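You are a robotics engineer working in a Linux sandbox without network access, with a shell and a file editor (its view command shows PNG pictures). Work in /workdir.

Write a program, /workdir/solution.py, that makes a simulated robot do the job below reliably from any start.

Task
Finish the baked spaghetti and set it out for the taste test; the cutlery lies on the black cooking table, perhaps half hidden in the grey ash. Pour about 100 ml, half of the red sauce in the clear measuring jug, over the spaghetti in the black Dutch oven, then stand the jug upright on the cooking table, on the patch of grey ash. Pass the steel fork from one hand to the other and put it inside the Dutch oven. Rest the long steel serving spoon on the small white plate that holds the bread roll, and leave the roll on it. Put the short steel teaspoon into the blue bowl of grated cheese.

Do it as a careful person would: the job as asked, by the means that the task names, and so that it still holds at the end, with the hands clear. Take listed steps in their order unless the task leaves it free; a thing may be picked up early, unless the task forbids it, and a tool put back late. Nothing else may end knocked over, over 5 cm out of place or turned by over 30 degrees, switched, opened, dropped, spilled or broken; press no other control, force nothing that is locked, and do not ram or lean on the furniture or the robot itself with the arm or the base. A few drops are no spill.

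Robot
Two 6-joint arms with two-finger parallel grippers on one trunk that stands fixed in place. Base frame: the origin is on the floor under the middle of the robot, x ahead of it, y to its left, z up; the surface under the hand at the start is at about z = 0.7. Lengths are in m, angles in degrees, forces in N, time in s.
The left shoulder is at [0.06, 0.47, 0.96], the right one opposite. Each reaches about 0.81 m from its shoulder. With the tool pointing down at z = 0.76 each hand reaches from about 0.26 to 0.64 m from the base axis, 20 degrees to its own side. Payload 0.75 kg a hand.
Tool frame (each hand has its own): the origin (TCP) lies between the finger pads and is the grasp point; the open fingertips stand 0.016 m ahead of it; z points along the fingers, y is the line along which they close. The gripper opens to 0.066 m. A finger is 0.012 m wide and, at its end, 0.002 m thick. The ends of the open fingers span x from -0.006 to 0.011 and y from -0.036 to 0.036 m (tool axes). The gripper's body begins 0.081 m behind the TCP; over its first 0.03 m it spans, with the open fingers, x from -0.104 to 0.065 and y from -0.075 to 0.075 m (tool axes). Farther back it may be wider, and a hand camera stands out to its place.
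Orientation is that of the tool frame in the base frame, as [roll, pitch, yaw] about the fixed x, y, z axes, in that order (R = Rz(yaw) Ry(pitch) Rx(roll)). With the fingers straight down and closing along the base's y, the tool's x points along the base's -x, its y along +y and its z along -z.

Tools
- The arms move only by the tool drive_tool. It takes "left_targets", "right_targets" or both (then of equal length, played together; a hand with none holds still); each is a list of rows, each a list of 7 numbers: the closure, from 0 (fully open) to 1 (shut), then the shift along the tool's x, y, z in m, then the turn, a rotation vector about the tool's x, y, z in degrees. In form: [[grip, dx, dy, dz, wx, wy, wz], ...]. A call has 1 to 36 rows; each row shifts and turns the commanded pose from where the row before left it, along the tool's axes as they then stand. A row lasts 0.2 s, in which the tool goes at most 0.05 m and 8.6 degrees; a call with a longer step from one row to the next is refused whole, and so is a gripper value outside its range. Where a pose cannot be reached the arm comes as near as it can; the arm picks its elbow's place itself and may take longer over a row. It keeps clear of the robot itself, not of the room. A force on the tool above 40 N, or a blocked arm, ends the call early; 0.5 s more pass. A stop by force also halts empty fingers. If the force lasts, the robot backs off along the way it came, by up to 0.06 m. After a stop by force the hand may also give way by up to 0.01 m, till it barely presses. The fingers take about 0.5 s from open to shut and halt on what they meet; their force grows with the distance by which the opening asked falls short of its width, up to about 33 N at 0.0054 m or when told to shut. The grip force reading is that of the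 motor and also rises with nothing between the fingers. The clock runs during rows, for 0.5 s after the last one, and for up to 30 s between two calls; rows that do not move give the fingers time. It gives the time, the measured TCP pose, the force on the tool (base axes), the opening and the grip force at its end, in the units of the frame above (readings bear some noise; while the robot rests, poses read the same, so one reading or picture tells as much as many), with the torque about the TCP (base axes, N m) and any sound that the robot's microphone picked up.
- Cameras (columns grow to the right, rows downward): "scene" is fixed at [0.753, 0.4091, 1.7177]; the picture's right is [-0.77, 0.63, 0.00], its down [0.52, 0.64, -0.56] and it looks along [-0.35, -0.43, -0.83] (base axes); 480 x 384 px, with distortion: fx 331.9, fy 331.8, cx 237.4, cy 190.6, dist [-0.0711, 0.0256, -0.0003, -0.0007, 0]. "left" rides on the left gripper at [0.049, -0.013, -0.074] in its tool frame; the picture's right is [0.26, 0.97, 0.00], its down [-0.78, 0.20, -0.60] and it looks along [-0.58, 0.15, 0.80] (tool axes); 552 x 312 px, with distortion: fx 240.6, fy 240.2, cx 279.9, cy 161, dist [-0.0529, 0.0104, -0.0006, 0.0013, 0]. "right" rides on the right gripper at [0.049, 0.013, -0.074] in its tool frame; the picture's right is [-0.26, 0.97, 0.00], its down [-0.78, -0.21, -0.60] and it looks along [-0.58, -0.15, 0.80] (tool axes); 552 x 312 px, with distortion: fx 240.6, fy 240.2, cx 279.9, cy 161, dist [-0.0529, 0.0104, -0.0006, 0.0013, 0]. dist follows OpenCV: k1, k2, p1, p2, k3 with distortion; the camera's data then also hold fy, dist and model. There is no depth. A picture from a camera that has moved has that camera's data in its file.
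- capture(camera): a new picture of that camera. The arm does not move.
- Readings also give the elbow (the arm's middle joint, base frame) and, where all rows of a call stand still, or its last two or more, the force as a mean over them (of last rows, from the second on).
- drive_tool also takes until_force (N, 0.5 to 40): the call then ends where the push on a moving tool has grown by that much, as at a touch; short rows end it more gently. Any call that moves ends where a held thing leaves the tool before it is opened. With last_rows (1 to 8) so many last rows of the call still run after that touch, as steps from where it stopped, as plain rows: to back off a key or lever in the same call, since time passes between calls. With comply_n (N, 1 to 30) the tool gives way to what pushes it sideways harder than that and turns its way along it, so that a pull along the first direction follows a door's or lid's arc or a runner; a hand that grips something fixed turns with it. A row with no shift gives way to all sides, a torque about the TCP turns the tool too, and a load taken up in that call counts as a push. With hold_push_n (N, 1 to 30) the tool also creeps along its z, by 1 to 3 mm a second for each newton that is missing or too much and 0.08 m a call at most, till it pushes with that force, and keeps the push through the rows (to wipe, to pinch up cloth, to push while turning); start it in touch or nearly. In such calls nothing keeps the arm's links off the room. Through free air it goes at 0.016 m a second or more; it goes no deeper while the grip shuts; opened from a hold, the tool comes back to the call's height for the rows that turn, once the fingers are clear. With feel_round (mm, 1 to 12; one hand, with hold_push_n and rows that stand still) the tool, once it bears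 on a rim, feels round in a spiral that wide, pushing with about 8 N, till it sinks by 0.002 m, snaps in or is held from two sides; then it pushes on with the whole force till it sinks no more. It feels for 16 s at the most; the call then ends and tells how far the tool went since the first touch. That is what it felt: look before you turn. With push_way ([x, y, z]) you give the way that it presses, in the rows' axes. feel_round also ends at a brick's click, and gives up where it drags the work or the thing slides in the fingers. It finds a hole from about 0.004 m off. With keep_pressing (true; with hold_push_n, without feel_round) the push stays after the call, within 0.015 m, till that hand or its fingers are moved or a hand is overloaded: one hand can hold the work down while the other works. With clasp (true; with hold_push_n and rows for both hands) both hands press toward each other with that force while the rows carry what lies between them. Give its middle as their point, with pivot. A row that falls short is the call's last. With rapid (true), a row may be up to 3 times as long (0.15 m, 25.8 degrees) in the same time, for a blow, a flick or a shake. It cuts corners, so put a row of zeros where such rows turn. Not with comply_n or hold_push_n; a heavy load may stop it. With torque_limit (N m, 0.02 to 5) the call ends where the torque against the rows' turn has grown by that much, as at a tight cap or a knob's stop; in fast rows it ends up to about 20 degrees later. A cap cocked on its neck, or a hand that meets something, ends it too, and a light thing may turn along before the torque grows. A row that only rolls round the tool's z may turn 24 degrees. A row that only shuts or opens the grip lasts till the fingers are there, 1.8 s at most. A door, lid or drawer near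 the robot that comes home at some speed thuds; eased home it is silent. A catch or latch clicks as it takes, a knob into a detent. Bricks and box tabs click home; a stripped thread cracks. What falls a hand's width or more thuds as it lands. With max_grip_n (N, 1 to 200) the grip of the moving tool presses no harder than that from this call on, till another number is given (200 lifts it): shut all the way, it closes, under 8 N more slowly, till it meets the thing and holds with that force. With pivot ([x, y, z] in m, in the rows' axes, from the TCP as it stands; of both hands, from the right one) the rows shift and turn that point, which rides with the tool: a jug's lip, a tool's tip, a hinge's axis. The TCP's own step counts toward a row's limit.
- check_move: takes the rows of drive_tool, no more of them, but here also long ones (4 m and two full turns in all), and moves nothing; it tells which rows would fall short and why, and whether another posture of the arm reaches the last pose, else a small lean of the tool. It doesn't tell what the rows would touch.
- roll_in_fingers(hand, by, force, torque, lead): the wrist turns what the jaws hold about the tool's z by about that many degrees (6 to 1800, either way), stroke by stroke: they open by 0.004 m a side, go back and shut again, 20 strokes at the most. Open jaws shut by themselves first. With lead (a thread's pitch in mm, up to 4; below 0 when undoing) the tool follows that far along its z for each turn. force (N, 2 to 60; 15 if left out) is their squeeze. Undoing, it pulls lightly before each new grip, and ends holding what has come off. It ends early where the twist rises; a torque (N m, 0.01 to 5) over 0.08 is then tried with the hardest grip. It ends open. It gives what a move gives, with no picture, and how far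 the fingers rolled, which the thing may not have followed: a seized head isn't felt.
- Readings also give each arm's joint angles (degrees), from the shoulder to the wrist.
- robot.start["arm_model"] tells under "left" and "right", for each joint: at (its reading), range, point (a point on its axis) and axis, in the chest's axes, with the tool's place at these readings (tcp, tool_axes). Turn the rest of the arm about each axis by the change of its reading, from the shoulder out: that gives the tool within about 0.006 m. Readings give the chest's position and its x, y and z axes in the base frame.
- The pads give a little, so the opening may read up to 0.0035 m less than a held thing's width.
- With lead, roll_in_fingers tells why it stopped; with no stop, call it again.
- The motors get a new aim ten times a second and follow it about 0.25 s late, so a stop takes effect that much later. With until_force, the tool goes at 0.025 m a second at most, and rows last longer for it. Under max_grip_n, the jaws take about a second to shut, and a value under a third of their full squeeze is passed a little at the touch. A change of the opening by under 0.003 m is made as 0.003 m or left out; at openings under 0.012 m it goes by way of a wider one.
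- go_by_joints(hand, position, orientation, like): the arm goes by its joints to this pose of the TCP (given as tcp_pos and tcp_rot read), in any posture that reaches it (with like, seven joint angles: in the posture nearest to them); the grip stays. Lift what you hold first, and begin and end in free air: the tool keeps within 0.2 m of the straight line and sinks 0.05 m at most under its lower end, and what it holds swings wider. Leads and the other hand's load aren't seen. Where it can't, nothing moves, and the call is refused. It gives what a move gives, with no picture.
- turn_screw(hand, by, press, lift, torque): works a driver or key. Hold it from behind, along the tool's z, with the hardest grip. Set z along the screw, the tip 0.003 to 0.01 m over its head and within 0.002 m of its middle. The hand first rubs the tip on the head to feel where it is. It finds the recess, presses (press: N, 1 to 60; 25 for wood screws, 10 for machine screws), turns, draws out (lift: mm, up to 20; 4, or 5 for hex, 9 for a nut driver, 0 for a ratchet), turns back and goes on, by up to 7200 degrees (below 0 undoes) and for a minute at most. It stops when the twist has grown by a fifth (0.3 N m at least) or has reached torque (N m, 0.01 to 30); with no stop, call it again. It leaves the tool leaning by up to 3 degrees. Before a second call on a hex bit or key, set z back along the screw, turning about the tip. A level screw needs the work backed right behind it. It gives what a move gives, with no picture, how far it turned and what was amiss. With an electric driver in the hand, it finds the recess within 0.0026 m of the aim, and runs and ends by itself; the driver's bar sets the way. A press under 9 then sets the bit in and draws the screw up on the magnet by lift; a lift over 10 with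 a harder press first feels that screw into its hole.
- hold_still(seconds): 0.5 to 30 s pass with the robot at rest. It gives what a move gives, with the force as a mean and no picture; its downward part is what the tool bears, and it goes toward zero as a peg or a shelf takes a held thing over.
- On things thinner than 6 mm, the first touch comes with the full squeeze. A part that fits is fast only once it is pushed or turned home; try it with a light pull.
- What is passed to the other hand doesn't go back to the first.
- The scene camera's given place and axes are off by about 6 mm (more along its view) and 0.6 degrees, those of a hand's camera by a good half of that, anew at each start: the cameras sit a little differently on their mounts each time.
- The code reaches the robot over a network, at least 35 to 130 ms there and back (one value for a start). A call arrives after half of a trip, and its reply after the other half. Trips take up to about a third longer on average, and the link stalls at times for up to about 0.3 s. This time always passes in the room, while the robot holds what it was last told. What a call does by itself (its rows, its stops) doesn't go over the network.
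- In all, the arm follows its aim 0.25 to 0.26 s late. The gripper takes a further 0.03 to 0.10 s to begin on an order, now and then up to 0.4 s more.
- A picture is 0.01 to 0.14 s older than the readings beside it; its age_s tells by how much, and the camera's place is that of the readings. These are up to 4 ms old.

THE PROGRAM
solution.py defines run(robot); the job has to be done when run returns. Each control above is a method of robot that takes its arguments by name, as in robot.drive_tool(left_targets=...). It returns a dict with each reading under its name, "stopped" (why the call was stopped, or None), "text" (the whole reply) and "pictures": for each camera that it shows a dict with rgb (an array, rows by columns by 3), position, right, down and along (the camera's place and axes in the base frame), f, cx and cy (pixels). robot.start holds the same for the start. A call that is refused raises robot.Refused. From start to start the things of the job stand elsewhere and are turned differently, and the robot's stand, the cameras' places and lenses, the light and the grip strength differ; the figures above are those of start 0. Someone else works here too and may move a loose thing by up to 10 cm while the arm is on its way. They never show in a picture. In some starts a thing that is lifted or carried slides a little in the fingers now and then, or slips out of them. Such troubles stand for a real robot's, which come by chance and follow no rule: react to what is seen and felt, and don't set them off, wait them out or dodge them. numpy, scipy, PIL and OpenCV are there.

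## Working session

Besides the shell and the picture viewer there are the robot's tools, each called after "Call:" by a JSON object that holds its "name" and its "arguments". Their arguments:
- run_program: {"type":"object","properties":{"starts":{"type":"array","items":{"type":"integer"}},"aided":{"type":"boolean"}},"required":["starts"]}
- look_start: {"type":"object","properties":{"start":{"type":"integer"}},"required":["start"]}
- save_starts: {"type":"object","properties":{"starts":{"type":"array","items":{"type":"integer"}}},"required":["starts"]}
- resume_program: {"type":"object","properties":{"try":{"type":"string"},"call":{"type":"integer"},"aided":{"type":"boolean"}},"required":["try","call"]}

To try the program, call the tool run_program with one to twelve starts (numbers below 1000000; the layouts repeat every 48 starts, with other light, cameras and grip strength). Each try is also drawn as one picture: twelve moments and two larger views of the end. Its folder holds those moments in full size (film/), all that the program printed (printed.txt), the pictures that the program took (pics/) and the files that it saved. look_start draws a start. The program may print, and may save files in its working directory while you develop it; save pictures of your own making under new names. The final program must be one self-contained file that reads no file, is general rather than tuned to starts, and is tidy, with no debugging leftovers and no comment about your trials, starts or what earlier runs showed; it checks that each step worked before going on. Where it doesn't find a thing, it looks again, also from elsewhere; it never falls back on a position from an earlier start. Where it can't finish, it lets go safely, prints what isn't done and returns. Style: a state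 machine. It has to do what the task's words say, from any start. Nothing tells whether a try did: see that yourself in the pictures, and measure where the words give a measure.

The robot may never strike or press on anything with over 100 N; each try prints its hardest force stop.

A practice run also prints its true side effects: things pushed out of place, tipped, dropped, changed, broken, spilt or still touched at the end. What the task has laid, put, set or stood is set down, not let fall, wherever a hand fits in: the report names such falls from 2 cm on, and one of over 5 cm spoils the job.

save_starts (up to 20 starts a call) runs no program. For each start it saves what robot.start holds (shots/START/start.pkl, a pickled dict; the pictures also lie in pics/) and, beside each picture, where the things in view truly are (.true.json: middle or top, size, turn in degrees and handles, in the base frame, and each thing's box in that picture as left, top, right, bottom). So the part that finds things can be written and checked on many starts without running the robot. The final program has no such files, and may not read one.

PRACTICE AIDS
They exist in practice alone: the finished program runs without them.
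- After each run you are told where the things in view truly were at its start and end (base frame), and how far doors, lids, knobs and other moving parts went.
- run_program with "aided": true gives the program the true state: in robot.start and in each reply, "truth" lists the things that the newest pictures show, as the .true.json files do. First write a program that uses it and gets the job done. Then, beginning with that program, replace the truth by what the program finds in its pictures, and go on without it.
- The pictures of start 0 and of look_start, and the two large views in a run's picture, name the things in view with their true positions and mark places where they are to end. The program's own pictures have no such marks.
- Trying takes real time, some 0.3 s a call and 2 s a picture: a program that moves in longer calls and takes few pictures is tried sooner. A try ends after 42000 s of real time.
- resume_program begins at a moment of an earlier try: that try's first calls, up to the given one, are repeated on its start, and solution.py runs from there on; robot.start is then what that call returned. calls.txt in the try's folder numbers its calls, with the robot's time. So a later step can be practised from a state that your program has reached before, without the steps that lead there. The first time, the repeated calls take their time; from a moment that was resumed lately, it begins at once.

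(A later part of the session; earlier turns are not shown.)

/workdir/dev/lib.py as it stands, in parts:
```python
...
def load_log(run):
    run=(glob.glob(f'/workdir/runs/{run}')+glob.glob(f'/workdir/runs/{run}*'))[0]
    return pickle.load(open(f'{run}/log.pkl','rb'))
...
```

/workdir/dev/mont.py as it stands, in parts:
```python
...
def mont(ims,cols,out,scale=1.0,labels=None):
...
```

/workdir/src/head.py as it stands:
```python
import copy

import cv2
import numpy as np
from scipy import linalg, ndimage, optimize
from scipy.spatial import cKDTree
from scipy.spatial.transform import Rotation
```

```bash
cd /workdir && cat src/c_arm.py src/d_things.py
```

```text
# ------------------------------------------------------------------ arms

class Setback(Exception):
    """A step did not go as planned; the state machine decides how to go on."""


FULL_OPENING = 0.066
TIP = 0.016
# Cross sections of a finger: tool z, least and greatest tool x, thickness.
FINGER = np.array([[TIP, -0.006, 0.006, 0.003], [-0.030, -0.014, 0.016, 0.026],
                   [-0.050, -0.022, 0.026, 0.038], [-0.081, -0.020, 0.024, 0.036]])
# The gripper's body, cameras and wrist as balls: tool x, y, z and radius.
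PALM = np.array([[x, y, -0.099, 0.019] for x in (-0.01, 0.01) for y in np.linspace(-0.058, 0.058, 7)]
                + [[-0.080, 0, -0.108, 0.031], [-0.045, 0, -0.110, 0.022], [0.047, -0.012, -0.096, 0.019],
                   [0.047, 0.012, -0.096, 0.019]] + [[0, 0, z, 0.038] for z in (-0.135, -0.165, -0.195)])


def finger_section(z):
    return [np.interp(-z, -FINGER[:, 0], FINGER[:, k]) for k in (1, 2, 3)]


def hand_balls(opening):
    balls = []
    for z in (0.013, 0.007, 0.0, -0.008, -0.018, -0.030, -0.045, -0.062):
        low, high, thickness = finger_section(z)
        radius = max(thickness / 2, 0.003)
        balls += [[x, side * (opening + thickness) / 2, z, radius]
                  for x in (low + radius * 0.8, high - radius * 0.8) for side in (-1, 1)]
    return np.vstack([balls, PALM])


class Arm:
    """One arm. Poses given to it are true poses of the TCP; it converts them to its own readings."""

    ELBOW = np.array([0.06, 0.0, 0.3])
    FOREARM, HAND = 0.3, 0.1997
    LOWEST = np.array([-170, -95, 30, -160, 14, -169.0])
    HIGHEST = np.array([170, 67, 168, 160, 118, 169.0])
    SAG = np.array([0, 0.9, 0.25, 0, 0, 0])
    FRICTION = np.array([0.18, 0.8, 0.45, 0.25, 0.25, 0.25])

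    def __init__(self, robot, name):
        self.robot, self.name = robot, name
        start = robot.start
        self.shoulder = np.array(start["arm_model"][name]["point"][1]) + start["chest position"]
        self.note(start)
        self.command = self.read.copy()
        self.closure = 0.0
        self.lag = np.c_[self.SAG, self.FRICTION]
        self.lag_spread = np.eye(2) * (0.3 * self.FRICTION[:, None, None]) ** 2
        self.error_weights = np.zeros(self.error_basis(self.read).shape[-1])
        self.load = None
        self.masks = {}
        self.camera = View(start["pictures"][name])
        self.mount = inverse(self.read) @ self.camera.pose

    def note(self, reply):
        R = Rotation.from_euler("xyz", reply[self.name + "_tcp_rot"], degrees=True).as_matrix()
        self.read = make_pose(R, reply[self.name + "_tcp_pos"])
        self.opening = reply[self.name + "_gripper_width"]
        self.reply = reply

    # kinematics

    def frames(self, q):
        """The frames of the six joints and of the TCP."""
        q = np.moveaxis(np.asarray(q), -1, 0)
        waist = shift(self.shoulder) @ turn("z", q[0])
        upper = waist @ turn("y", q[1])
        fore = upper @ shift(self.ELBOW) @ turn("y", q[2])
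        roll = fore @ shift(0, 0, self.FOREARM) @ turn("z", q[3])
        wrist = roll @ turn("y", q[4])
        hand = wrist @ turn("z", q[5])
        return waist, upper, fore, roll, wrist, hand, hand @ shift(0, 0, self.HAND)

    def forward(self, q):
        return self.frames(q)[-1]

    def joints(self, T):
        """Joint angles with the elbow up and the wrist bent down; the arm is stretched where T is too far."""
        wrist = T[..., :3, 3] - self.HAND * T[..., :3, 2] - self.shoulder
        upper, offset = np.linalg.norm(self.ELBOW), np.degrees(np.arctan2(self.ELBOW[0], self.ELBOW[2]))
        span = np.linalg.norm(wrist, axis=-1)

        def arccos(x):
            return np.degrees(np.arccos(np.clip(x, -1, 1)))

        waist = bearing(wrist)
        elbow = arccos((span ** 2 - upper ** 2 - self.FOREARM ** 2) / (2 * upper * self.FOREARM)) + offset
        lift = arccos(wrist[..., 2] / span) - arccos((span ** 2 + upper ** 2 - self.FOREARM ** 2) / (2 * upper * span)) - offset
        M = turn("y", -lift - elbow) @ turn("z", -waist) @ T
        twist = np.degrees(np.arctan2(M[..., 2, 1], -M[..., 2, 0]))
        return np.stack([waist, lift, elbow, bearing(M[..., :3, 2]), arccos(M[..., 2, 2]), twist], -1)

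    def leeway(self, q):
        """Degrees left to the nearest joint limit."""
        return np.minimum(q - self.LOWEST, self.HIGHEST - q).min(-1)

    def error_basis(self, T):
        """The ways in which the true pose may differ from a read one, each scaled to its usual size:
        joint offsets, sag of the joints, a misplaced base and a misplaced camera."""
        frames = self.frames(self.joints(T))
        tcp = T[..., :3, 3]
        columns = []

        def swing(axis, pivot, degrees):
            axis = np.broadcast_to(axis, tcp.shape) * np.radians(degrees)
            columns.append(np.concatenate([np.cross(axis, tcp - pivot), axis], -1))

        def slide(axis, metres):
            columns.append(np.concatenate([np.broadcast_to(axis, tcp.shape) * metres, 0 * tcp], -1))

        weight_at = tcp - 0.1 * T[..., :3, 2]
        for frame, along, offset, sag in zip(frames, (2, 1, 1, 2, 1, 2), (1.5, 1.5, 1.5, 3, 2, 2.5), (0, 1, 2, 8, 8, 0)):
            axis, pivot = frame[..., :3, along], frame[..., :3, 3]
            swing(axis, pivot, offset)
            if sag:
                swing(axis, pivot, sag * (np.cross(weight_at - pivot, -UP) * axis).sum(-1, keepdims=True))
        for k in range(3):
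            slide(np.eye(3)[k], 0.007)
            swing(np.eye(3)[k], self.shoulder, 1.2)
            slide(T[..., :3, k], 0.004)
            swing(T[..., :3, k], tcp, 1.0)
        return np.stack(columns, -1)

    def as_true(self, T):
        return nudged(T, self.error_basis(T) @ self.error_weights)

    def as_read(self, T):
        read = T
        for _ in range(2):
            read = nudged(T, -self.error_basis(read) @ self.error_weights)
        return read

    @property
    def pose(self):
        return self.as_true(self.read)

    def balls(self, T, opening=None, load=None):
        """Centres and radii of balls that cover the arm, the hand and a load (points in the tool frame)."""
        hand = hand_balls(self.opening if opening is None else opening)
        if load is not None:
            hand = np.vstack([hand, np.c_[load, np.full(len(load), 0.002)]])
        frames = self.frames(self.joints(T))
        elbow, wrist = frames[2][..., None, :3, 3], frames[3][..., None, :3, 3]
        forearm = elbow + np.linspace(0, 0.87, 8)[:, None] * (wrist - elbow)
        return np.concatenate([carry(T, hand[:, :3]), forearm], -2), np.r_[hand[:, 3], [0.034] * 8]

    def open_view(self, opening):
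        """Where the hand's camera sees past the fingers (1) and where not (0)."""
        key = round(opening / 0.002)
        if key not in self.masks:
            mask = np.ones(self.camera.rgb.shape[:2], np.uint8)
            for side in (-1, 1):
                slices = []
                for z in np.linspace(TIP, -0.064, 17):
                    low, high, thickness = finger_section(z)
                    corners = [[x, side * (opening / 2 + y), z] for x in (low, high + 0.001) for y in (0, thickness + 0.002)]
                    slices.append(self.camera.to_pixels(carry(inverse(self.mount), corners)))
                for pair in zip(slices, slices[1:]):
                    cv2.fillConvexPoly(mask, cv2.convexHull(np.vstack(pair).astype(np.int32)), 0)
            self.masks[key] = cv2.erode(mask, np.ones((15, 15))).astype(np.float32)
        return self.masks[key]

    # motion

    def take_command(self):
        """Makes the pose at which the arm stands its commanded pose."""
        pose = self.forward(self.joints(self.read) - self.lag[:, 0])
        angles = Rotation.from_matrix(pose[:3, :3]).as_euler("xyz", degrees=True)
        try:
            self.note(self.robot.go_by_joints(hand=self.name, position=pose[:3, 3].tolist(), orientation=angles.tolist(),
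                                              like=self.reply[self.name + "_joint angles"]))
            self.command = pose
        except self.robot.Refused:
            self.command = self.read.copy()

    def send(self, commands, **options):
        """Drives through commanded poses, one to a row."""
        for first in range(0, len(commands), 36):
            poses = np.concatenate([[self.command], commands[first:first + 36]])
            steps = inverse(poses[:-1]) @ poses[1:]
            turns = Rotation.from_matrix(steps[:, :3, :3]).as_rotvec(degrees=True)
            rows = np.c_[np.full(len(steps), self.closure), steps[:, :3, 3], turns].tolist()
            reply = self.robot.drive_tool(**{self.name + "_targets": rows}, **options)
            self.note(reply)
            self.command = poses[-1]
            if reply["stopped"] or "out of reach" in reply["text"]:
                self.take_command()
                raise Setback(f"the {self.name} arm was held up ({reply['stopped'] or 'out of reach'})")

    def follow(self, path, pace=1.0, free=True):
        """Moves along true poses at a share of full pace, with a lead against the joints' sag and friction.
        Free moves, which touch nothing, serve to learn both."""
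        now = self.joints(self.read)
        q = self.joints(self.as_read(path))
        q += np.linspace(1, 0, len(q))[:, None] ** 4 * wrap(now - q[0])
        poses = self.forward(q)
        distance, angle = apart(poses[:-1], poses[1:])
        effort = np.maximum(np.maximum(distance / 0.028, angle / 6.0), np.abs(np.diff(q, axis=0)).max(1) / 9.0)
        effort = np.r_[0, np.cumsum(effort / pace + 1e-9)]
        count = int(np.ceil(effort[-1])) + 2
        speed = np.minimum(np.minimum(np.arange(count) + 1, count - np.arange(count)), 3)
        times = np.cumsum(speed) / speed.sum() * effort[-1]
        q = np.stack([np.interp(times, effort, q[:, k]) for k in range(6)], -1)

        sag, friction = self.lag.T
        lead = np.clip((self.joints(self.command) - now + sag) / friction, -1, 1)
        commands, last = [self.command], now
        for row in q:
            lead, last = np.clip(lead + (row - last) / 0.06, -1, 1), row
            aim = self.forward(row - sag + lead * friction)
            distance, angle = apart(commands[-1], aim)
            parts = int(max(distance / 0.046, angle / 8.0)) + 1
            commands += list(nudged(commands[-1], np.outer(np.arange(1, parts + 1) / parts, difference(commands[-1], aim))))
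        self.send(np.array(commands[1:]))
        if free:
            self.learn_lag(self.joints(self.read) - q[-1], lead, np.abs(q[-1] - now)[1:].max())

    def learn_lag(self, miss, lead, travel):
        """One step of a Kalman filter for each joint's sag and friction; both change with the posture."""
        drift = self.FRICTION * (0.08 + 0.008 * min(travel, 40))
        spread = self.lag_spread + np.eye(2) * drift[:, None, None] ** 2
        effect = np.c_[np.ones(6), -lead]
        shared = (spread @ effect[..., None])[..., 0]
        noise = 0.08 ** 2 + ((1 - np.abs(lead)) * self.FRICTION) ** 2
        gain = shared / ((effect * shared).sum(1) + noise)[:, None]
        self.lag += gain * np.clip(miss, -1.5, 1.5)[:, None]
        self.lag[:, 1] = np.clip(self.lag[:, 1], 0.2 * self.FRICTION, 3 * self.FRICTION)
        self.lag_spread = spread - gain[:, :, None] * shared[:, None]

    def settle(self, goal, within=0.0015, tries=4):
        """Corrects the pose until the TCP is near the goal; returns the distance left."""
        for _ in range(tries):
            distance, angle = apart(self.pose, goal)
            if distance < within and angle < within * 500:
                break
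            self.follow(line(self.pose, goal), 0.4)
        return apart(self.pose, goal)[0]

    def set_opening(self, opening, **options):
        self.closure = float(np.clip(1 - opening / FULL_OPENING, 0, 1))
        self.send(np.array([self.command] * 2), **options)

    def wait(self, seconds):
        self.note(self.robot.hold_still(seconds=seconds))


# ------------------------------------------------------------------ things

def resampled(curve, step):
    """Evenly spaced points along a polyline, and its directions there."""
    curve = np.asarray(curve, float)
    along = np.r_[0, np.cumsum(np.linalg.norm(np.diff(curve, axis=0), axis=1))]
    marks = np.linspace(0, along[-1], max(int(along[-1] / step), 1) + 1)
    ends = np.stack([np.interp(marks, along, part) for part in curve.T], -1)
    return (ends[1:] + ends[:-1]) / 2, unit(np.diff(ends, axis=0))


def ring(radius, z, count=72):
    return heading(np.linspace(0, 360, count + 1)) * np.reshape(radius, (-1, 1)) + UP * z


def turned_surface(profile, step=0.007):
    """Points on the surface that a profile of (radius, height) sweeps round the z axis."""
    samples = np.vstack([profile[:1], resampled(profile, step)[0], profile[-1:]])
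    return np.vstack([ring(r, z, int(2 * np.pi * r / step) + 1) for r, z in samples])


class Shape:
    """A thing's form in its own frame, whose origin is on the table under it.

    `curves` show as edges in pictures, `patches` are points of known colour and `surface` serves to
    keep clear of the thing. A round thing has a `radius`.
    """

    def __init__(self, curves, surface, patches=(), radius=0.0, step=0.006):
        parts = [resampled(curve, step) for curve in curves]
        self.outline, self.tangents = (np.vstack(part) for part in zip(*parts))
        self.surface, self.patches, self.radius = surface, patches, radius
        self.height = surface[:, 2].max()


class Cutlery(Shape):
    """A piece of cutlery, from its stations (x towards the head, half width, height of its edge)."""

    def __init__(self, stations, balance, extra=()):
        self.stations, self.balance = np.array(stations), balance
        sides = [self.stations * [1, side, 1] for side in (1, -1)]
        edge = np.vstack([resampled(self.stations, 0.005)[0], self.stations[[0, -1]]])
        surface = np.vstack([edge * [1, share, 1] for share in (-1, 0, 1)])
        super().__init__(sides + list(extra), surface, step=0.004)
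        self.tail, self.head = self.stations[[0, -1], 0]

    def at(self, x):
        """The point of the middle line at x."""
        return np.stack([x, np.zeros_like(x), np.interp(x, self.stations[:, 0], self.stations[:, 2])], -1)

    def width(self, x):
        return 2 * np.interp(x, self.stations[:, 0], self.stations[:, 1])


def spoon_bowl(first, last, half_width, low, high):
    a = np.radians(np.linspace(12, 180, 12))
    share = (1 - np.cos(a)) / 2
    return np.c_[first + (last - first) * share, half_width * np.sin(a) * (1 + 0.1 * np.cos(a)), low + (high - low) * share].tolist()


def jug_shape():
    """The jug, with its handle along x."""
    rim = ring(0.0595 + 0.012 * np.exp(-((np.linspace(0, 360, 145) - 180) / 17) ** 2), 0.145, 144)
    bar = np.array([[0.060, 0, 0.134], [0.085, 0, 0.134], [0.096, 0, 0.128], [0.099, 0, 0.115], [0.099, 0, 0.040]])
    sides = [bar + [0, y, 0] for y in (-0.01, 0.01)]
    surface = np.vstack([turned_surface([(0.047, 0), (0.060, 0.145)]), rim] + [resampled(side, 0.005)[0] for side in sides])
    patches = [("sauce", np.vstack([ring(0.02, 0.025, 6), ring(0.038, 0.025, 12)]), 1.0)]
    return Shape([rim, ring(0.0472, 0.034)] + sides, surface, patches, 0.06, step=0.005)


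def table_shape():
    """The left end of the table, from its near left corner."""
    def border(inset):
        return np.array([[inset, -0.42, 0], [inset, -inset, 0], [TABLE_DEPTH - 0.03, -inset, 0]])

    patches = [("slate", resampled(border(inset), 0.02)[0], weight) for inset, weight in ((0.018, 1.0), (-0.012, -1.0))]
    return Shape([border(0.0), border(0.005)], border(0.0), patches, step=0.015)


SHAPES = {
    "table": table_shape(),
    "jug": jug_shape(),
    "oven": Shape([ring(0.155, 0.153)], turned_surface([(0.15, 0), (0.163, 0.153), (0.148, 0.153), (0.145, 0.11)], 0.009),
                  [("pale", np.vstack([ring(0.05, 0.09, 8), ring(0.095, 0.09, 16)]), 1.0), ("black", ring(0.155, 0.15, 16), 0.5)],
                  0.163, step=0.012),
    "plate": Shape([ring(0.080, 0.019)], turned_surface([(0.045, 0.009), (0.080, 0.020)]),
                   [("bread", ring(0.015, 0.04, 8), 0.6), ("pale", ring(0.068, 0.017, 16), 1.0), ("pale", ring(0.092, 0.02, 16), -0.5)], 0.08),
    "roll": Shape([ring(0.040, 0.028)], turned_surface([(0.038, 0.012), (0.042, 0.028), (0.03, 0.046), (0.0, 0.052)]),
                  [("bread", ring(0.028, 0.035, 12), 1.0), ("bread", ring(0.054, 0.03, 12), -1.0)], 0.042),
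    "bowl": Shape([ring(0.0525, 0.055)], turned_surface([(0.035, 0.0), (0.046, 0.025), (0.0525, 0.056)]),
                  [("blue", ring(0.047, 0.05, 16), 1.0), ("cheese", ring(0.015, 0.025, 8), 0.7)], 0.0525),
    "serving spoon": Cutlery([[-0.134, 0.002, 0.002], [-0.128, 0.009, 0.002], [-0.08, 0.0078, 0.004], [-0.03, 0.006, 0.011],
                              [0.015, 0.0037, 0.017], [0.044, 0.004, 0.018]] + spoon_bowl(0.052, 0.134, 0.0288, 0.016, 0.018), 0.03),
    "fork": Cutlery([[-0.0975, 0.002, 0.002], [-0.093, 0.0052, 0.002], [-0.04, 0.0045, 0.0065], [0.002, 0.0027, 0.011],
                     [0.014, 0.003, 0.012], [0.035, 0.0104, 0.008], [0.048, 0.0125, 0.006], [0.07, 0.012, 0.009],
                     [0.0975, 0.0105, 0.019]], 0.0,
                    [[[0.05, y, 0.006], [0.07, y, 0.009], [0.0975, y, 0.019]] for y in (-0.0065, 0, 0.0065)]),
    "teaspoon": Cutlery([[-0.07, 0.001, 0.001], [-0.066, 0.0045, 0.001], [-0.045, 0.0038, 0.003], [0.005, 0.0019, 0.0105],
                         [0.021, 0.0022, 0.0125]] + spoon_bowl(0.026, 0.069, 0.0145, 0.011, 0.011), 0.008),
}
CUTLERY = ("serving spoon", "fork", "teaspoon")


class Thing:
    """A thing of the job. While an arm holds it, `held` is that arm and `grip` the tool's pose in its frame."""

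    def __init__(self, name, pose):
        self.name, self.shape, self.pose = name, SHAPES[name], pose
        self.held = self.grip = None

    @property
    def centre(self):
        return self.pose[:3, 3]

    def points(self):
        return carry(self.pose, self.shape.surface)


def lying(x, y, yaw):
    """Poses of things that stand or lie on the table."""
    return shift(x, y, TABLE_Z) @ turn("z", yaw)
```

```bash
cd /workdir && cat src/e_room.py src/f_finding.py src/g_watch.py
```

```text
# ------------------------------------------------------------------ planning

class Room:
    """What is known of the surroundings, and the ways through them."""

    PLATFORM_EDGE, PLATFORM_TOP = 0.18, 0.835
    RAILING_TOP = 1.13
    DIRECTIONS = unit([d for d in np.ndindex(3, 3, 3) if d != (1, 1, 1)] - np.ones(3))

    def __init__(self, arms):
        self.arms = arms
        self.things = {}
        self.floor = 0.87
        self.wall = 0.59

    def obstacles(self, arm, ignore=()):
        """A search tree of points on the things and on the other arm."""
        clouds = [thing.points() for name, thing in self.things.items() if name not in ignore and not thing.held]
        for other in self.arms:
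            if other is not arm and other.name not in ignore:
                centres, radii = other.balls(other.pose, load=None if "load" in ignore else other.load)
                clouds.append((centres[:, None] + radii[:, None, None] * self.DIRECTIONS).reshape(-1, 3))
        return cKDTree(np.vstack(clouds + [[[9.0, 9.0, 9.0]]]))

    def gaps(self, tree, centres, radii, floor=True):
        """The free space round balls."""
        x, z = centres[..., 0], centres[..., 2]
        gap = np.minimum(tree.query(centres, distance_upper_bound=0.1)[0], 0.1)
        gap = np.minimum(gap, np.maximum(self.wall - x, z - self.RAILING_TOP))
        gap = np.minimum(gap, np.hypot(np.maximum(x - self.PLATFORM_EDGE, 0), np.maximum(z - self.PLATFORM_TOP, 0)))
        if floor:
            gap = np.minimum(gap, z - self.floor)
        return gap - radii

    def clearance(self, arm, poses, tree=None, opening=None, load=None, floor=True):
        """The least free space round an arm at each of the poses; -1 where the arm cannot take the pose."""
        tree = self.obstacles(arm) if tree is None else tree
        poses = np.asarray(poses)
        result = np.full(poses.shape[:-2], -1.0)
        near = arm.leeway(arm.joints(poses)) > -20
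        if near.any():
            near[near] = arm.leeway(arm.joints(arm.as_read(poses[near]))) > 0
        if near.any():
            centres, radii = arm.balls(poses[near], opening, load)
            gaps = self.gaps(tree, centres, radii, floor).min(-1)
            camera = carry(poses[near], PALM[14:15, :3])
            folded = np.linalg.norm(centres[:, -8:] - camera, axis=-1).min(-1) < 0.072
            result[near] = np.where(folded, -1.0, gaps)
        return result

    def passable(self, arm, path, tree, margin):
        """Whether the arm can follow a path; near its ends it may be as close to things as it is at those ends."""
        q = arm.joints(path)
        if np.abs(np.diff(q, axis=0)).max() > 25:
            return False
        gaps = self.clearance(arm, path, tree, load=arm.load)
        travelled = np.r_[0, np.cumsum(apart(path[:-1], path[1:])[0])]
        needed = np.minimum(gaps[0] - 0.003 + 0.15 * travelled, gaps[-1] - 0.003 + 0.15 * (travelled[-1] - travelled))
        if gaps[0] < -0.5:
            gaps, needed = gaps[travelled > 0.02], 0 * needed[travelled > 0.02]
        return bool(len(gaps) and np.all(gaps >= np.clip(needed, -0.02, margin)))

    def route(self, arm, goal, start=None, margin=0.02, level=False):
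        """A free path to a pose, or None. With `level` the hand turns about the vertical only."""
        start = arm.pose if start is None else start
        tree = self.obstacles(arm)
        low = min(start[2, 3], goal[2, 3])
        for height in low + np.array([0, 0.015, 0.04, 0.08, 0.13, 0.18, 0.24, 0.30]):
            A, B = (raised(T, max(0, height - T[2, 3])) for T in (start, goal))
            for middle in self.level_ways(arm, A, B) if level else self.joint_ways(arm, A, B):
                path = np.concatenate([line(start, A), middle, line(B, goal)])
                if self.passable(arm, path, tree, margin):
                    return path
        return None

    @staticmethod
    def joint_ways(arm, A, B):
        a, b = arm.joints(A), arm.joints(B)
        share = np.linspace(0, 1, int(np.abs(b - a).max() / 1.5) + 2)[:, None]
        for bulge in (0, 12, 25):
            yield arm.forward(a + share * (b - a) + np.sin(np.pi * share) * [0, -bulge, 0.6 * bulge, 0, 0.4 * bulge, 0])
        yield line(A, B)

    @staticmethod
    def level_ways(arm, A, B):
        R = B[:3, :3] @ A[:3, :3].T
        yaw = np.degrees(np.arctan2(R[1, 0] - R[0, 1], R[0, 0] + R[1, 1]))
        rest = difference(A, make_pose(turn("z", -yaw)[:3, :3] @ B[:3, :3], B[:3, 3]))
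        across = np.cross(UP, unit(rest[:3]))
        for angle in (yaw, yaw - 360 * np.sign(yaw)):
            share = np.linspace(0, 1, int(max(abs(angle) / 2.5, np.linalg.norm(rest[:3]) / 0.008)) + 2)[:, None]
            turned = nudged(nudged(A, share * rest), share * [0, 0, 0, 0, 0, np.radians(angle)])
            for bulge in (0, 0.04, -0.04, 0.09, -0.09):
                yield shift(np.sin(np.pi * share) * across * bulge) @ turned

    def outlooks(self, arm, points, distance, slants, earlier=(), worth=1.0):
        """Poses from which the arm's camera sees most of the points, best first.
        Directions from which earlier views have seen a point count for less."""
        points = np.asarray(points)
        slant, side, aim, roll = combinations(slants, np.arange(0, 360, 30), (-6, -22), np.arange(0, 360, 20))
        cameras = (shift(points.mean(0)) @ turn("z", side) @ turn("y", 180 - slant) @ shift(0, 0, -distance)
                   @ turn("z", roll) @ turn("x", aim))
        poses = cameras @ inverse(arm.mount)
        usable = self.clearance(arm, poses, load=arm.load) > 0.025
        usable &= arm.leeway(arm.joints(poses)) > 8
        poses, cameras = poses[usable], cameras[usable]
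        if not len(poses):
            return poses
        eyes = cameras[:, None, :3, 3]
        gain = pick(arm.open_view(arm.opening), arm.camera.to_pixels(carry(inverse(cameras), points))) * worth
        gain *= self.unhidden(eyes, points)
        for view in earlier:
            alike = np.exp(-(np.linalg.norm(unit(eyes - points) - unit(view.eye - points), axis=-1) / 0.5) ** 2)
            gain *= 1 - view.sample(view.open_view, points) * (0.3 + 0.6 * alike)
        travel = np.abs(arm.joints(poses) - arm.joints(arm.read)).max(1)
        return poses[np.argsort(-gain.sum(1) * (1 - travel / 1200))]

    def unhidden(self, eyes, points):
        """Whether the lines from the eyes to the points pass by the platform and the tall things."""
        rise = eyes - points
        spots = points + rise * ((self.PLATFORM_TOP - points[:, 2]) / rise[..., 2])[..., None]
        free = (spots[..., 0] > self.PLATFORM_EDGE) | (points[:, 2] > self.PLATFORM_TOP)
        for thing in self.things.values():
            if thing.held or not thing.shape.radius:
                continue
            centre, top = thing.pose[:3, 3], thing.pose[2, 3] + thing.shape.height
            outside = np.linalg.norm((points - centre)[:, :2], axis=-1) > thing.shape.radius + 0.05 * (thing.name == "jug")
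            for share in (0.5, 1.0):
                spots = points + rise * (share * np.maximum(top - points[:, 2], 0) / rise[..., 2])[..., None]
                free &= ~outside | (np.linalg.norm((spots - centre)[..., :2], axis=-1) > thing.shape.radius)
        return free


# ------------------------------------------------------------------ finding things

def edge_support(view, shape, poses, blur):
    """For each pose and outline point, how well the picture's edges run along the outline."""
    points = carry(poses, shape.outline)
    here = view.project(points)
    onward = view.project(carry(poses, shape.outline + 0.002 * shape.tangents))
    return (pick(view.edges(blur), here) * doubled(onward - here)).sum(-1)


def colour_support(view, shape, poses):
    return sum(weight * view.sample(view.colour(colour), carry(poses, points)).mean(-1)
               for colour, points, weight in shape.patches)


def in_sight(view, shape, pose):
    """The share of a thing's outline that lies in the open part of a picture."""
    return view.sample(view.open_view, carry(pose, shape.outline)).mean()


def support(views, shape, poses, step=0.0):
    """How well the pictures bear out each of the poses, which lie `step` apart."""
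    total = np.zeros(poses.shape[:-2])
    for view in views:
        pixels = step * view.K[0, 0] / np.linalg.norm(view.eye - poses.reshape(-1, 4, 4)[0, :3, 3])
        blur = 0.6 if pixels < 1.3 else 1.2 if pixels < 2.6 else 2.4
        total += edge_support(view, shape, poses, blur).mean(-1) + 0.15 * colour_support(view, shape, poses)
    return total


def refine(views, shape, pose, reach=0.008, turning=True):
    """The best pose on the table within about `reach` of the given one."""
    views = [view for view in views if in_sight(view, shape, pose) > 0.15]
    lever = np.abs(shape.outline[:, 0]).max()
    step = reach / 2
    while step > 0.0002:
        span = np.arange(-2, 3) * step
        x, y, yaw = combinations(span, span, np.degrees(span / lever) if turning else [0])
        poses = pose @ shift(x, y, 0) @ turn("z", yaw)
        pose = poses[np.argmax(support(views, shape, poses, step) - 1e-3 * np.hypot(x, y))]
        step /= 2.2
    return pose


def evidence(views, shape, pose):
    """The mean support of a pose in the pictures that show it, and how many whole sightings these make."""
    sight = sum(in_sight(view, shape, pose) for view in views)
    return float(support(views, shape, pose[None])[0] / max(sight, 0.5)), sight


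def peaks(scores, poses, count, spacing):
    """The best poses that lie apart from each other."""
    scores, found = scores.copy(), []
    for _ in range(count):
        found.append(poses[np.argmax(scores)])
        scores[np.linalg.norm(poses[:, :2, 3] - found[-1][:2, 3], axis=1) < spacing] = -np.inf
    return found


def find_by_colour(views, shape, low, high):
    """The pose of a thing whose origin lies between the given corners."""
    poses = shift(level_grid(low, high, 0.008, TABLE_Z).reshape(-1, 3))
    scores = sum(colour_support(view, shape, poses) for view in views)
    found = np.array([refine(views, shape, pose, 0.012, not shape.radius) for pose in peaks(scores, poses, 2, 0.03)])
    return found[np.argmax(support(views, shape, found))]


def find_handle(views, pose):
    """The jug's pose with its handle, and by how much it beats other turns of the jug."""
    shape, yaws = SHAPES["jug"], np.arange(0, 360, 3.0)
    poses = pose @ turn("z", yaws)
    scores = support(views, shape, poses, 0.002)
    best = np.argmax(scores)
    others = scores[np.abs(wrap(yaws - yaws[best])) > 25]
    return refine(views, shape, poses[best], 0.003), (scores[best] - others.max()) / others.std()


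class EdgeStack:
    """The edges of several pictures, laid on levels just above the table and averaged."""

    STEP = 0.0015
    LEVELS = np.array([0.003, 0.008, 0.013, 0.018])

    def __init__(self, views, low, high):
        self.grid = level_grid(low, high, self.STEP, TABLE_Z)
        self.fields = []
        for level in self.LEVELS:
            total, sight = 0, 0
            for view in views:
                points = self.grid + level * UP
                pixels = view.project(points)
                steep = np.clip(2 * unit(view.eye - points)[..., 2] - 0.7, 0, 1).astype(np.float32)
                total = total + edge_field(pick(view.rgb, pixels), steep * pick(view.uncluttered, pixels), 0.8)
                sight = sight + steep * pick(view.open_view, pixels)
            self.fields.append(total / (sight + 0.7)[..., None])

    def candidates(self, shape, count):
        """The poses in which a shape's outline gathers the most edges."""
        pad = int(np.abs(shape.outline).max() / self.STEP) + 6
        fields = [np.pad(np.clip(field, -0.8, 0.8).transpose(2, 0, 1), ((0, 0), (pad, pad), (pad, pad))) for field in self.fields]
        rows, columns = self.grid.shape[:2]
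        levels = np.abs(shape.outline[:, 2:] - self.LEVELS).argmin(1)
        poses, scores = [], []
        for yaw in np.arange(0, 360, 0.0035 * 57.3 / shape.head):
            spin = turn("z", yaw)
            cells = np.round(carry(spin, shape.outline)[:, :2] / self.STEP).astype(int) + pad
            wanted = doubled(carry(spin, shape.tangents)[:, 1::-1])
            total = np.zeros((rows, columns), np.float32)
            for (i, j), level, (c, s) in list(zip(cells, levels, wanted))[::2]:
                for part, weight in zip(fields[level], (c, s)):
                    cv2.scaleAdd(part[i:i + rows, j:j + columns], weight, total, total)
            tops = np.flatnonzero(total == cv2.dilate(total, np.ones((15, 15))))
            tops = tops[np.argsort(-total.flat[tops])[:4]]
            poses += [shift(self.grid.reshape(-1, 3)[k]) @ spin for k in tops]
            scores += list(total.flat[tops])
        poses, scores, found = np.array(poses), np.array(scores), []
        for _ in range(count):
            found.append(poses[np.argmax(scores)])
            distance, angle = apart(poses, found[-1])
            scores[(distance < 0.015) & (angle < 20)] = -np.inf
        return np.array(found)


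def hulls(thing):
    """Clouds of points whose convex hulls together cover what is opaque of a thing."""
    points = thing.points()
    x, _, z = thing.shape.surface.T
    if thing.name == "jug":
        return [points[(z < 0.045) & (x < 0.06)]]
    if thing.name in CUTLERY:
        return [points[x < 0.3 * thing.shape.head], points[x > 0.25 * thing.shape.head]]
    return [points]

# ------------------------------------------------------------------ looking and moving about

class Workplace:
    """The arms, the room and the pictures taken so far."""

    def __init__(self, robot):
        self.robot = robot
        self.left, self.right = self.arms = [Arm(robot, name) for name in ("left", "right")]
        self.room = Room(self.arms)
        self.things = self.room.things
        self.map = TableMap(self.arms)
        self.views = []
        self.table = None

    def other(self, arm):
        return self.left if arm is self.right else self.right

    def go(self, arm, goal, level=False, pace=1.0):
        path = self.room.route(arm, goal, level=level)
        if path is None:
            raise Setback(f"the {arm.name} arm has no free way")
        arm.follow(path, pace)

    def park(self, arm):
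        rest = shift(0.28, arm.shoulder[1], 1.12) @ turn("y", 180)
        if apart(arm.pose, rest)[0] > 0.03:
            self.go(arm, rest)

    def snap(self, arm):
        """Takes a picture with a hand's camera and finds from where it was taken."""
        view = View(self.robot.capture(camera=arm.name)["pictures"][arm.name], arm)
        self.map.add(view, first=not self.map.views)
        self.views.append(view)
        return view

    def overview(self):
        return View(self.robot.capture(camera="scene")["pictures"]["scene"])

    def look(self, arm, points, distance, slants, earlier=(), worth=1.0):
        """Goes where the camera sees the points well, and takes a picture."""
        for pose in self.room.outlooks(arm, points, distance, slants, earlier, worth)[:30]:
            path = self.room.route(arm, pose)
            if path is not None:
                arm.follow(path)
                return self.snap(arm)
        raise Setback(f"the {arm.name} hand finds no place to look from")
```

```bash
cd /workdir && cat dev/rec.py dev/exp2.py dev/exp3.py dev/lib.py dev/t14.py dev/t16.py dev/mont.py dev/build.sh; ls runs; ls runs/009_start32 runs/009_start32/film
```

```text
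import pickle,time
class Rec:
    def __init__(s,robot):
        s.r=robot;s.start=robot.start;s.Refused=robot.Refused;s.log=[('start',{},s.cl(robot.start))]
    def cl(s,r): return {k:(v if k!='pictures' else {c:dict(p) for c,p in v.items()}) for k,v in r.items()}
    def __getattr__(s,n):
        def f(**k):
            r=getattr(s.r,n)(**k); s.log.append((n,k,s.cl(r))); return r
        return f
    def save(s): pickle.dump(s.log,open('log.pkl','wb'))
np.set_printoptions(precision=1,suppress=True,linewidth=220)
np.set_printoptions(precision=1,suppress=True,linewidth=220)
def run(robot):
    robot=Rec(robot)
    try: survey(robot)
    finally: robot.save()
def survey(robot):
    L,R=arms=[Arm(robot,n) for n in('left','right')];room=Room(arms);M=TableMap(arms)
    for a in arms:
        T=a.read;a.take_command();pass
    def go(a,T):
        p=room.route(a,T)
        if p is None: return False
        a.follow(p);return True
    def snap(a): return View(robot.capture(camera=a.name)['pictures'][a.name],a)
    def look(a,pts,dist,slants,earlier,worth=1.0):
        t=time.time()
        for T in room.outlooks(a,pts,dist,slants,earlier,worth)[:30]:
            if go(a,T):
                t1=time.time();e=difference(T,a.pose)
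                v=snap(a);t2=time.time();ok=M.add(v,not M.views);print(a.name[0],ok,end=" ");earlier.append(v);return v
        print('no view')
    park=lambda a: shift(.28,a.shoulder[1]*1.0,1.12)@turn('y',180)
    print(go(R,park(R)),go(L,park(L)))
    scene=View(robot.capture(camera='scene')['pictures']['scene'])
    zone=level_grid((.24,.04),(.66,.44),.04,.705).reshape(-1,3);E=[]
    for i in range(6):
        look(L,zone,.36 if i<3 else .3,(0,12,24),E)
    T={t['name']:t for t in robot.start['truth']};c=np.array(T['measuring jug']['centre'])*[1,1,0];sp=np.array(T['cooking table coal spot']['top'])
    jug=np.vstack([c+heading(np.arange(0,360,30))*r+UP*z for r,z in((.105,.83),(.1,.76),(.05,.73))]+[sp+heading(np.arange(0,360,60))*.06])
    E=[]
    for i in range(2): look(L,jug,.3,(0,15,30),E)
    go(L,park(L))
    for i in range(3): look(R,jug,.3,(0,15,30,45),E)
    c=np.array(T['dutch oven']['centre'])*[1,1,0];E=[]
    for i in range(2): look(R,c+heading(np.arange(0,360,15))*.15+UP*.85,.33,(0,15,30),E)
np.set_printoptions(precision=1,suppress=True,linewidth=220)
def run(robot):
    robot=Rec(robot)
    try: exp(robot)
    finally: robot.save()
def quick(robot):
    W=Workplace(robot);L,R=W.arms
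    for a in W.arms: a.take_command()
    W.park(R);W.park(L)
    zone=level_grid((.24,-.02),(.64,.40),.04,.705).reshape(-1,3)
    for i in range(3): W.look(L,zone,.36,(0,12,24),W.views)
    W.park(L);n=len(W.views)
    zone=level_grid((.24,-.12),(.56,.22),.04,.72).reshape(-1,3)
    for i in range(3): W.look(R,zone,.36,(0,15,30),W.views[n:])
    zone=level_grid((.28,-.5),(.62,-.15),.04,.82).reshape(-1,3)
    W.look(R,zone,.33,(0,15,30))
    for k in ('jug','oven','plate','roll','bowl'): W.things[k]=Thing(k,find_by_colour(W.views,SHAPES[k],(.22,-.55),(.68,.45)))
    J=W.things['jug'];J.pose,m=find_handle(W.views,J.pose);print('jug',J.centre*1e3,bearing(J.pose[:3,0]),m)
    W.table=find_by_colour(W.views,SHAPES['table'],(.17,.30),(.36,.52));W.room.wall=W.table[0,3]+.39;W.room.floor=.725
    return W
def jt(robot):
    t=[t for t in robot.capture(camera='scene')['truth'] if t['name']=='measuring jug']
    return {k:t[0].get(k) for k in ('centre','yaw','tilt')} if t else None
def exp(robot):
    W=quick(robot);R=W.right;J=W.things['jug'];print(jt(robot))
    for lean,r,z in ((0,.097,.105),(0,.097,.125),(20,.092,.112),(40,.090,.122),(40,.073,.104),(60,.096,.10)):
        best=None
        for flip in (0,180):
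            G=shift(r,0,z)@turn('y',180+lean)@turn('z',flip);T=J.pose@G;pre=T@shift(0,0,-.06)
            c=W.room.clearance(R,np.array([T,pre]),W.room.obstacles(R,('jug',)),.045).min()
            if c>0.005 and (best is None or c>best[0]+.01): best=(c,G,flip)
        if best is None: print(lean,'infeasible');continue
        c,G,flip=best;R.set_opening(.045)
        W.go(R,J.pose@G@shift(0,0,-.06));v=W.snap(R);P=refine([v],J.shape,J.pose,.006);d=difference(J.pose,P);J.pose=refine([v]+W.views[-4:-1],J.shape,J.pose,.006) if lean==0 and z<.11 else P
        T=J.pose@G;R.follow(line(R.pose,T),.4);e=R.settle(T);W.snap(R)
        R.set_opening(0);w=R.opening;R.follow(line(R.pose,raised(T,.04)),.25,False);R.wait(2);v=W.snap(R);a=jt(robot);h=(R.pose[2,3]-T[2,3])*1e3;R.wait(4);b=jt(robot)
        print(lean,r,z,flip,v.located,'d',d[:2]*1e3,'w',w,'rise',round(h),a,b['tilt'],R.reply['right_force'],R.reply['right_ft_torque'])
        R.follow(line(R.pose,T),.25,False);R.set_opening(.045);R.follow(line(R.pose,T@shift(0,0,-.06)),.4);v=W.snap(R);J.pose=refine([v],J.shape,J.pose,.012)
import sys,pickle,json,time,glob,os; sys.path.insert(0,'/workdir/dev')
for f in ['/workdir/src/head.py']+sorted(glob.glob('/workdir/src/[a-z]_*.py')): exec(compile(open(f).read(),f,'exec'))
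from mont import mont
np.set_printoptions(precision=1,suppress=True,linewidth=220)
class FakeRobot:
    def __init__(s,start): s.start=start
def load_log(run):
    run=(glob.glob(f'/workdir/runs/{run}')+glob.glob(f'/workdir/runs/{run}*'))[0]
    return pickle.load(open(f'{run}/log.pkl','rb'))
def load_views(run,locate=True):
    log=load_log(run);rb=FakeRobot(log[0][2])
    arms={n:Arm(rb,n) for n in('left','right')};V=[];M=TableMap(list(arms.values()))
    for k,(n,a,r) in enumerate(log):
        if 'left_tcp_pos' in r:
            for x in arms.values():x.note(r)
        for c,p in r.get('pictures',{}).items():
            if k==0 and c!='scene': continue
            v=View(p,arms.get(c));v.name=c;v.k=k;v.truth=r.get('truth')
            if locate and v.arm: M.add(v,not M.views)
            V.append(v)
    return log,arms,V,M
def truth(log):
    T={}
    for n,a,r in log[::-1]:
        for t in r.get('truth') or []: T[t['name']]=t
    return T
def draw(im,v,P,col,k=1,closed=False,n=8):
    P=np.asarray(P,float)
    if closed:P=np.vstack([P,P[:1]])
    Q=np.vstack([np.linspace(a,b,n) for a,b in zip(P[:-1],P[1:])])
    Q=Q[v.local(Q)[:,2]>0.02]
    if len(Q)>1: cv2.polylines(im,[np.round(((v.project(Q)+0.5)*k-0.5)*16).astype(np.int32)],False,col,1,cv2.LINE_AA,4)
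def dots(im,v,P,col,k=1):
    P=np.asarray(P,float).reshape(-1,3);P=P[v.local(P)[:,2]>0.02]
    for u in (v.project(P)+.5)*k-.5:
        if 0<=u[0]<im.shape[1]-1 and 0<=u[1]<im.shape[0]-1: im[int(round(u[1])),int(round(u[0]))]=col
def bgr(v,k=1): return cv2.resize(v.rgb[...,::-1],None,fx=k,fy=k,interpolation=cv2.INTER_CUBIC)
def crop(im,v,P,k,size):
    u=((v.project(np.array([P]))[0]+.5)*k).astype(int);h=size//2
    p=cv2.copyMakeBorder(im,size,size,size,size,0);u=np.clip(u,-h,[im.shape[1]+h,im.shape[0]+h])+size
    return p[u[1]-h:u[1]+h,u[0]-h:u[0]+h].copy()
def cached(n):
    D=pickle.load(open(f'/workdir/dev/c_{n}.pkl','rb'));rb=FakeRobot(D['start']);arms={k:Arm(rb,k) for k in('left','right')};V=[]
    for k in arms: arms[k].error_weights=D['w'][k]
    for p,name,read,opening,err,loc in D['views']:
        a=arms.get(name)
        if a: a.read=read;a.opening=opening
        v=View(p,a);v.name=name;v.place(err);v.located=loc;V.append(v)
    return V,D['truth'],arms
SETS=[0,3,8,12,13,15,17,18,19,23,28,31,33,39,45,47]
from lib import *
NM={'jug':'measuring jug','oven':'dutch oven','plate':'bread plate','roll':'bread plate','bowl':'parmesan bowl'}
def jug_truth(T):
    j=T['measuring jug'];c=np.array(j['centre']);h=unit((np.array(j['handles'][0])-c)*[1,1,0]);ax=c-.015*h;return lying(ax[0],ax[1],bearing(h))
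if __name__=='__main__':
  out={}
  for n in SETS:
    V,T,arms=cached(n);H=V[2:];s=f'{n:2d} ';t=time.time();out[n]={}
    for k in NM:
        P=find_by_colour(H,SHAPES[k],(.22,-.55),(.68,.45));c=np.array(T[NM[k]]['centre'])
        if k=='jug':
            P,m=find_handle(H,P);J=jug_truth(T);c=J[:3,3];s+=f'yaw {wrap(bearing(P[:3,0])-bearing(J[:3,0])):6.1f} m{m:.1f} '
        e=evidence(H,SHAPES[k],P);s+=f'{k} {(P[0,3]-c[0])*1e3:3.0f} {(P[1,3]-c[1])*1e3:3.0f} e{e[0]:.2f} n{e[1]:.0f}| ';out[n][k]=P
    print(s,round(time.time()-t,1))
  pickle.dump(out,open('dev/round.pkl','wb'))
from lib import *
RD=pickle.load(open('dev/round.pkl','rb'))
def cut_truth(T,k,n):
    t=T[k];off=np.mean([RD[n][a][:2,3]-np.array(T[b]['centre'][:2]) for a,b in(('plate','bread plate'),('bowl','parmesan bowl'))],0)
    return lying(t['centre'][0]+off[0],t['centre'][1]+off[1],t['yaw'])
if __name__=='__main__':
  out={};ims=[]
  for n in SETS:
    V,T,arms=cached(n);H=[v for v in V[2:] if v.located];t=time.time();s=f'{n:2d} ';out[n]={}
    tb=find_by_colour(H,SHAPES['table'],(.17,.30),(.36,.52));sp=T['cooking table coal spot']['top'];s+=f"tb {(tb[0,3]-sp[0])*1e3:.0f} {(tb[1,3]-sp[1])*1e3:.0f} {bearing(tb[:3,0]):4.1f} e{evidence(H,SHAPES['table'],tb)[0]:.2f}";out[n]['table']=tb
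    cl=[h for k in ('plate','bowl','jug') for h in hulls(Thing(k,RD[n][k]))]
    for k in CUTLERY:
        W=[v.without(cl,tb) for v in H];E=EdgeStack(W,(tb[0,3],-.03),(tb[0,3]+.39,tb[1,3]))
        sh=SHAPES[k];C=E.candidates(sh,5);C=np.array([refine(W,sh,c,.003) for c in C]);e=np.array([evidence(W,sh,c)[0] for c in C]);G=cut_truth(T,k,n)
        d,a=apart(C,G);ok=(d<.012)&(a<8);b=e.argmax();G=refine(W,sh,G,.008);out[n][k]=C[b] if ok[b] else G
        s+=f"| {k[-5:]} {'ok ' if ok[b] else 'BAD'} {evidence(W,sh,G)[0]:.2f} {np.flatnonzero(ok)[:1]} vs {e[~ok].max():.2f} {(out[n][k][:2,3]-cut_truth(T,k,n)[:2,3])@G[:2,0]*1e3:3.0f}"
        cl+=hulls(Thing(k,out[n][k]))
    print(s,round(time.time()-t,1))
  pickle.dump(out,open('dev/cut.pkl','wb'))
import sys,cv2,numpy as np,os
def mont(ims,cols,out,scale=1.0,labels=None):
    H=max(i.shape[0] for i in ims);W=max(i.shape[1] for i in ims)
    rows=(len(ims)+cols-1)//cols
    M=np.zeros((int(H*scale)*rows,int(W*scale)*cols,3),np.uint8)
    for k,im in enumerate(ims):
        if im.ndim==2: im=cv2.cvtColor(im,cv2.COLOR_GRAY2BGR)
        im=cv2.resize(im,(int(im.shape[1]*scale),int(im.shape[0]*scale)),interpolation=cv2.INTER_CUBIC if scale>=1 else cv2.INTER_AREA)
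        if labels: cv2.putText(im,str(labels[k]),(3,14),0,0.5,(0,255,255),1)
        r,c=divmod(k,cols); y,x=r*int(H*scale),c*int(W*scale)
        M[y:y+im.shape[0],x:x+im.shape[1]]=im
    cv2.imwrite(out,M)
if __name__=='__main__':
    cols=int(sys.argv[1]);sc=float(sys.argv[2]);fs=sys.argv[3:]
    mont([cv2.imread(f) for f in fs],cols,'/workdir/dev/v.png',sc,[os.path.basename(f)[:-4] for f in fs])
#!/bin/bash
cd /workdir
cat src/head.py src/[a-y]_*.py "$@" > solution.py
python3 -m py_compile solution.py && wc -l solution.py
004_start1
005_start32
005_start44
006_start3
007_start0
007_start15
007_start18
008_start12
008_start13
008_start17
008_start19
008_start23
008_start28
008_start31
008_start33
008_start39
008_start45
008_start47
008_start8
009_start32
runs/009_start32:
calls.txt
film
film.png
log.pkl
pics
printed.txt
solution.py

runs/009_start32/film:
00_0s.png
01_20s.png
02_46s.png
03_61s.png
04_71s.png
05_89s.png
06_95s.png
07_113s.png
08_125s.png
09_144s.png
10_167s.png
11_186s.png
```

View /workdir/start0/pics/000_scene.png

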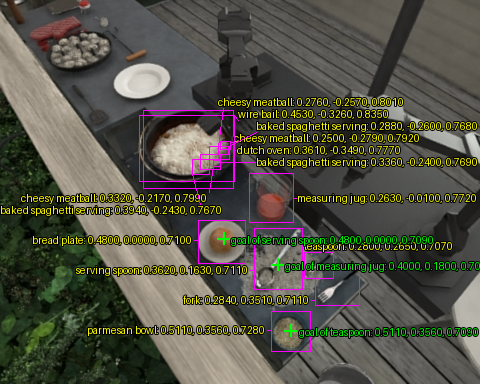

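```bash
cd /workdir && ls runs/009_start32/pics | grep png | tr '\n' ' '; cat runs/009_start32/printed.txt; python3 - <<'E'
import sys; sys.path.insert(0,'dev')
from lib import *
log=load_log('009_start32')
print(json.dumps([t for t in log[0][2]['truth'] if 'jug' in t['name']]))
P=[(k,r['pictures']['right']['rgb']) for k,(n,a,r) in enumerate(log) if n=='capture' and 'right' in r.get('pictures',{})]
print([k for k,_ in P])
mont([p[...,::-1].copy() for k,p in (P[5],P[6],P[12],P[13])],2,'dev/v.png',1.5)
E
```

```text
000_left.png 000_right.png 000_scene.png 008_left.png 011_left.png 013_left.png 017_right.png 020_right.png 022_right.png 025_right.png 026_scene.png 029_right.png 036_right.png 041_right.png 043_scene.png 045_scene.png 050_right.png 053_right.png 056_right.png 061_right.png 062_scene.png 064_scene.png 069_right.png 072_right.png 075_right.png 080_right.png 081_scene.png 083_scene.png 087_right.png 091_right.png 096_right.png 100_right.png 101_scene.png 103_scene.png 107_right.png 111_right.png 118_right.png 122_right.png 123_scene.png 125_scene.png 129_right.png jug [366.9 -26.1 700. ] -91.34163671036144 3.4586534288506683
{'centre': [0.367, -0.041, 0.772], 'yaw': -91.0, 'tilt': 0}
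0 0.097 0.105 0 True d [-1.8  2.9] w 0.0218 rise 41 {'centre': [0.364, -0.05, 0.789], 'yaw': -93.0, 'tilt': 19} 20 [6.1, 6.5, -7.5] [-0.31, 0.17, -0.02]
0 0.097 0.125 0 True d [-1.  -0.6] w 0.0218 rise 39 {'centre': [0.364, -0.056, 0.789], 'yaw': -93.0, 'tilt': 19} 20 [1.5, 1.7, -7.6] [0.0, -0.09, 0.05]
20 0.092 0.112 0 False d [ 1.7 -0.4] w 0.0183 rise 35 {'centre': [0.36, -0.056, 0.787], 'yaw': -96.0, 'tilt': 16} 17 [2.1, 2.6, -8.9] [0.07, -0.11, -0.01]
40 0.09 0.122 0 False d [ 2.  -0.1] w 0.0183 rise 35 {'centre': [0.355, -0.067, 0.79], 'yaw': -95.0, 'tilt': 21} 23 [1.0, 2.3, -10.7] [-0.07, -0.11, -0.12]
40 0.073 0.104 0 True d [ 1.3 -0.7] w 0.0 rise 41 {'centre': [0.376, 0.062, 0.772], 'yaw': 155.0, 'tilt': 0} 0 [1.6, 1.6, -7.5] [0.02, -0.18, -0.16]
Traceback (most recent call last):
  File "solution.py", line 1100, in run
    try: exp(robot)
         ~~~^^^^^^^
  File "solution.py", line 1130, in exp
    W.go(R,J.pose@G@shift(0,0,-.06));v=W.snap(R);P=refine([v],J.shape,J.pose,.006);d=difference(J.pose,P);J.pose=refine([v]+W.views[-4:-1],J.shape,J.pose,.006) if lean==0 and z<.11 else P
    ~~~~^^^^^^^^^^^^^^^^^^^^^^^^^^^^
  File "solution.py", line 1060, in go
    arm.follow(path, pace)
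    ~~~~~~~~~~^^^^^^^^^^^^
  File "solution.py", line 618, in follow
    self.send(np.array(commands[1:]))
    ~~~~~~~~~^^^^^^^^^^^^^^^^^^^^^^^^
  File "solution.py", line 592, in send
    raise Setback(f"the {self.name} arm was held up ({reply['stopped'] or 'out of reach'})")
<run_path>.Setback: the right arm was held up (stopped in row 25 (right hand): the force on the tool passed its limit at 42 N (the readings are from after the stop); the commanded pose is now the measured one)
[{"name": "measuring jug", "centre": [0.367, -0.041, 0.772], "size": [0.173, 0.12, 0.145], "yaw": -91.0, "tilt": 0, "foot_top_z": [0.7, 0.845], "handles": [[0.365, -0.121, 0.78]]}]
[13, 15, 17, 19, 23, 29, 33, 40, 43, 45, 49, 56, 59, 61, 65, 72, 75, 79, 83, 90, 93, 99, 103, 110]
```

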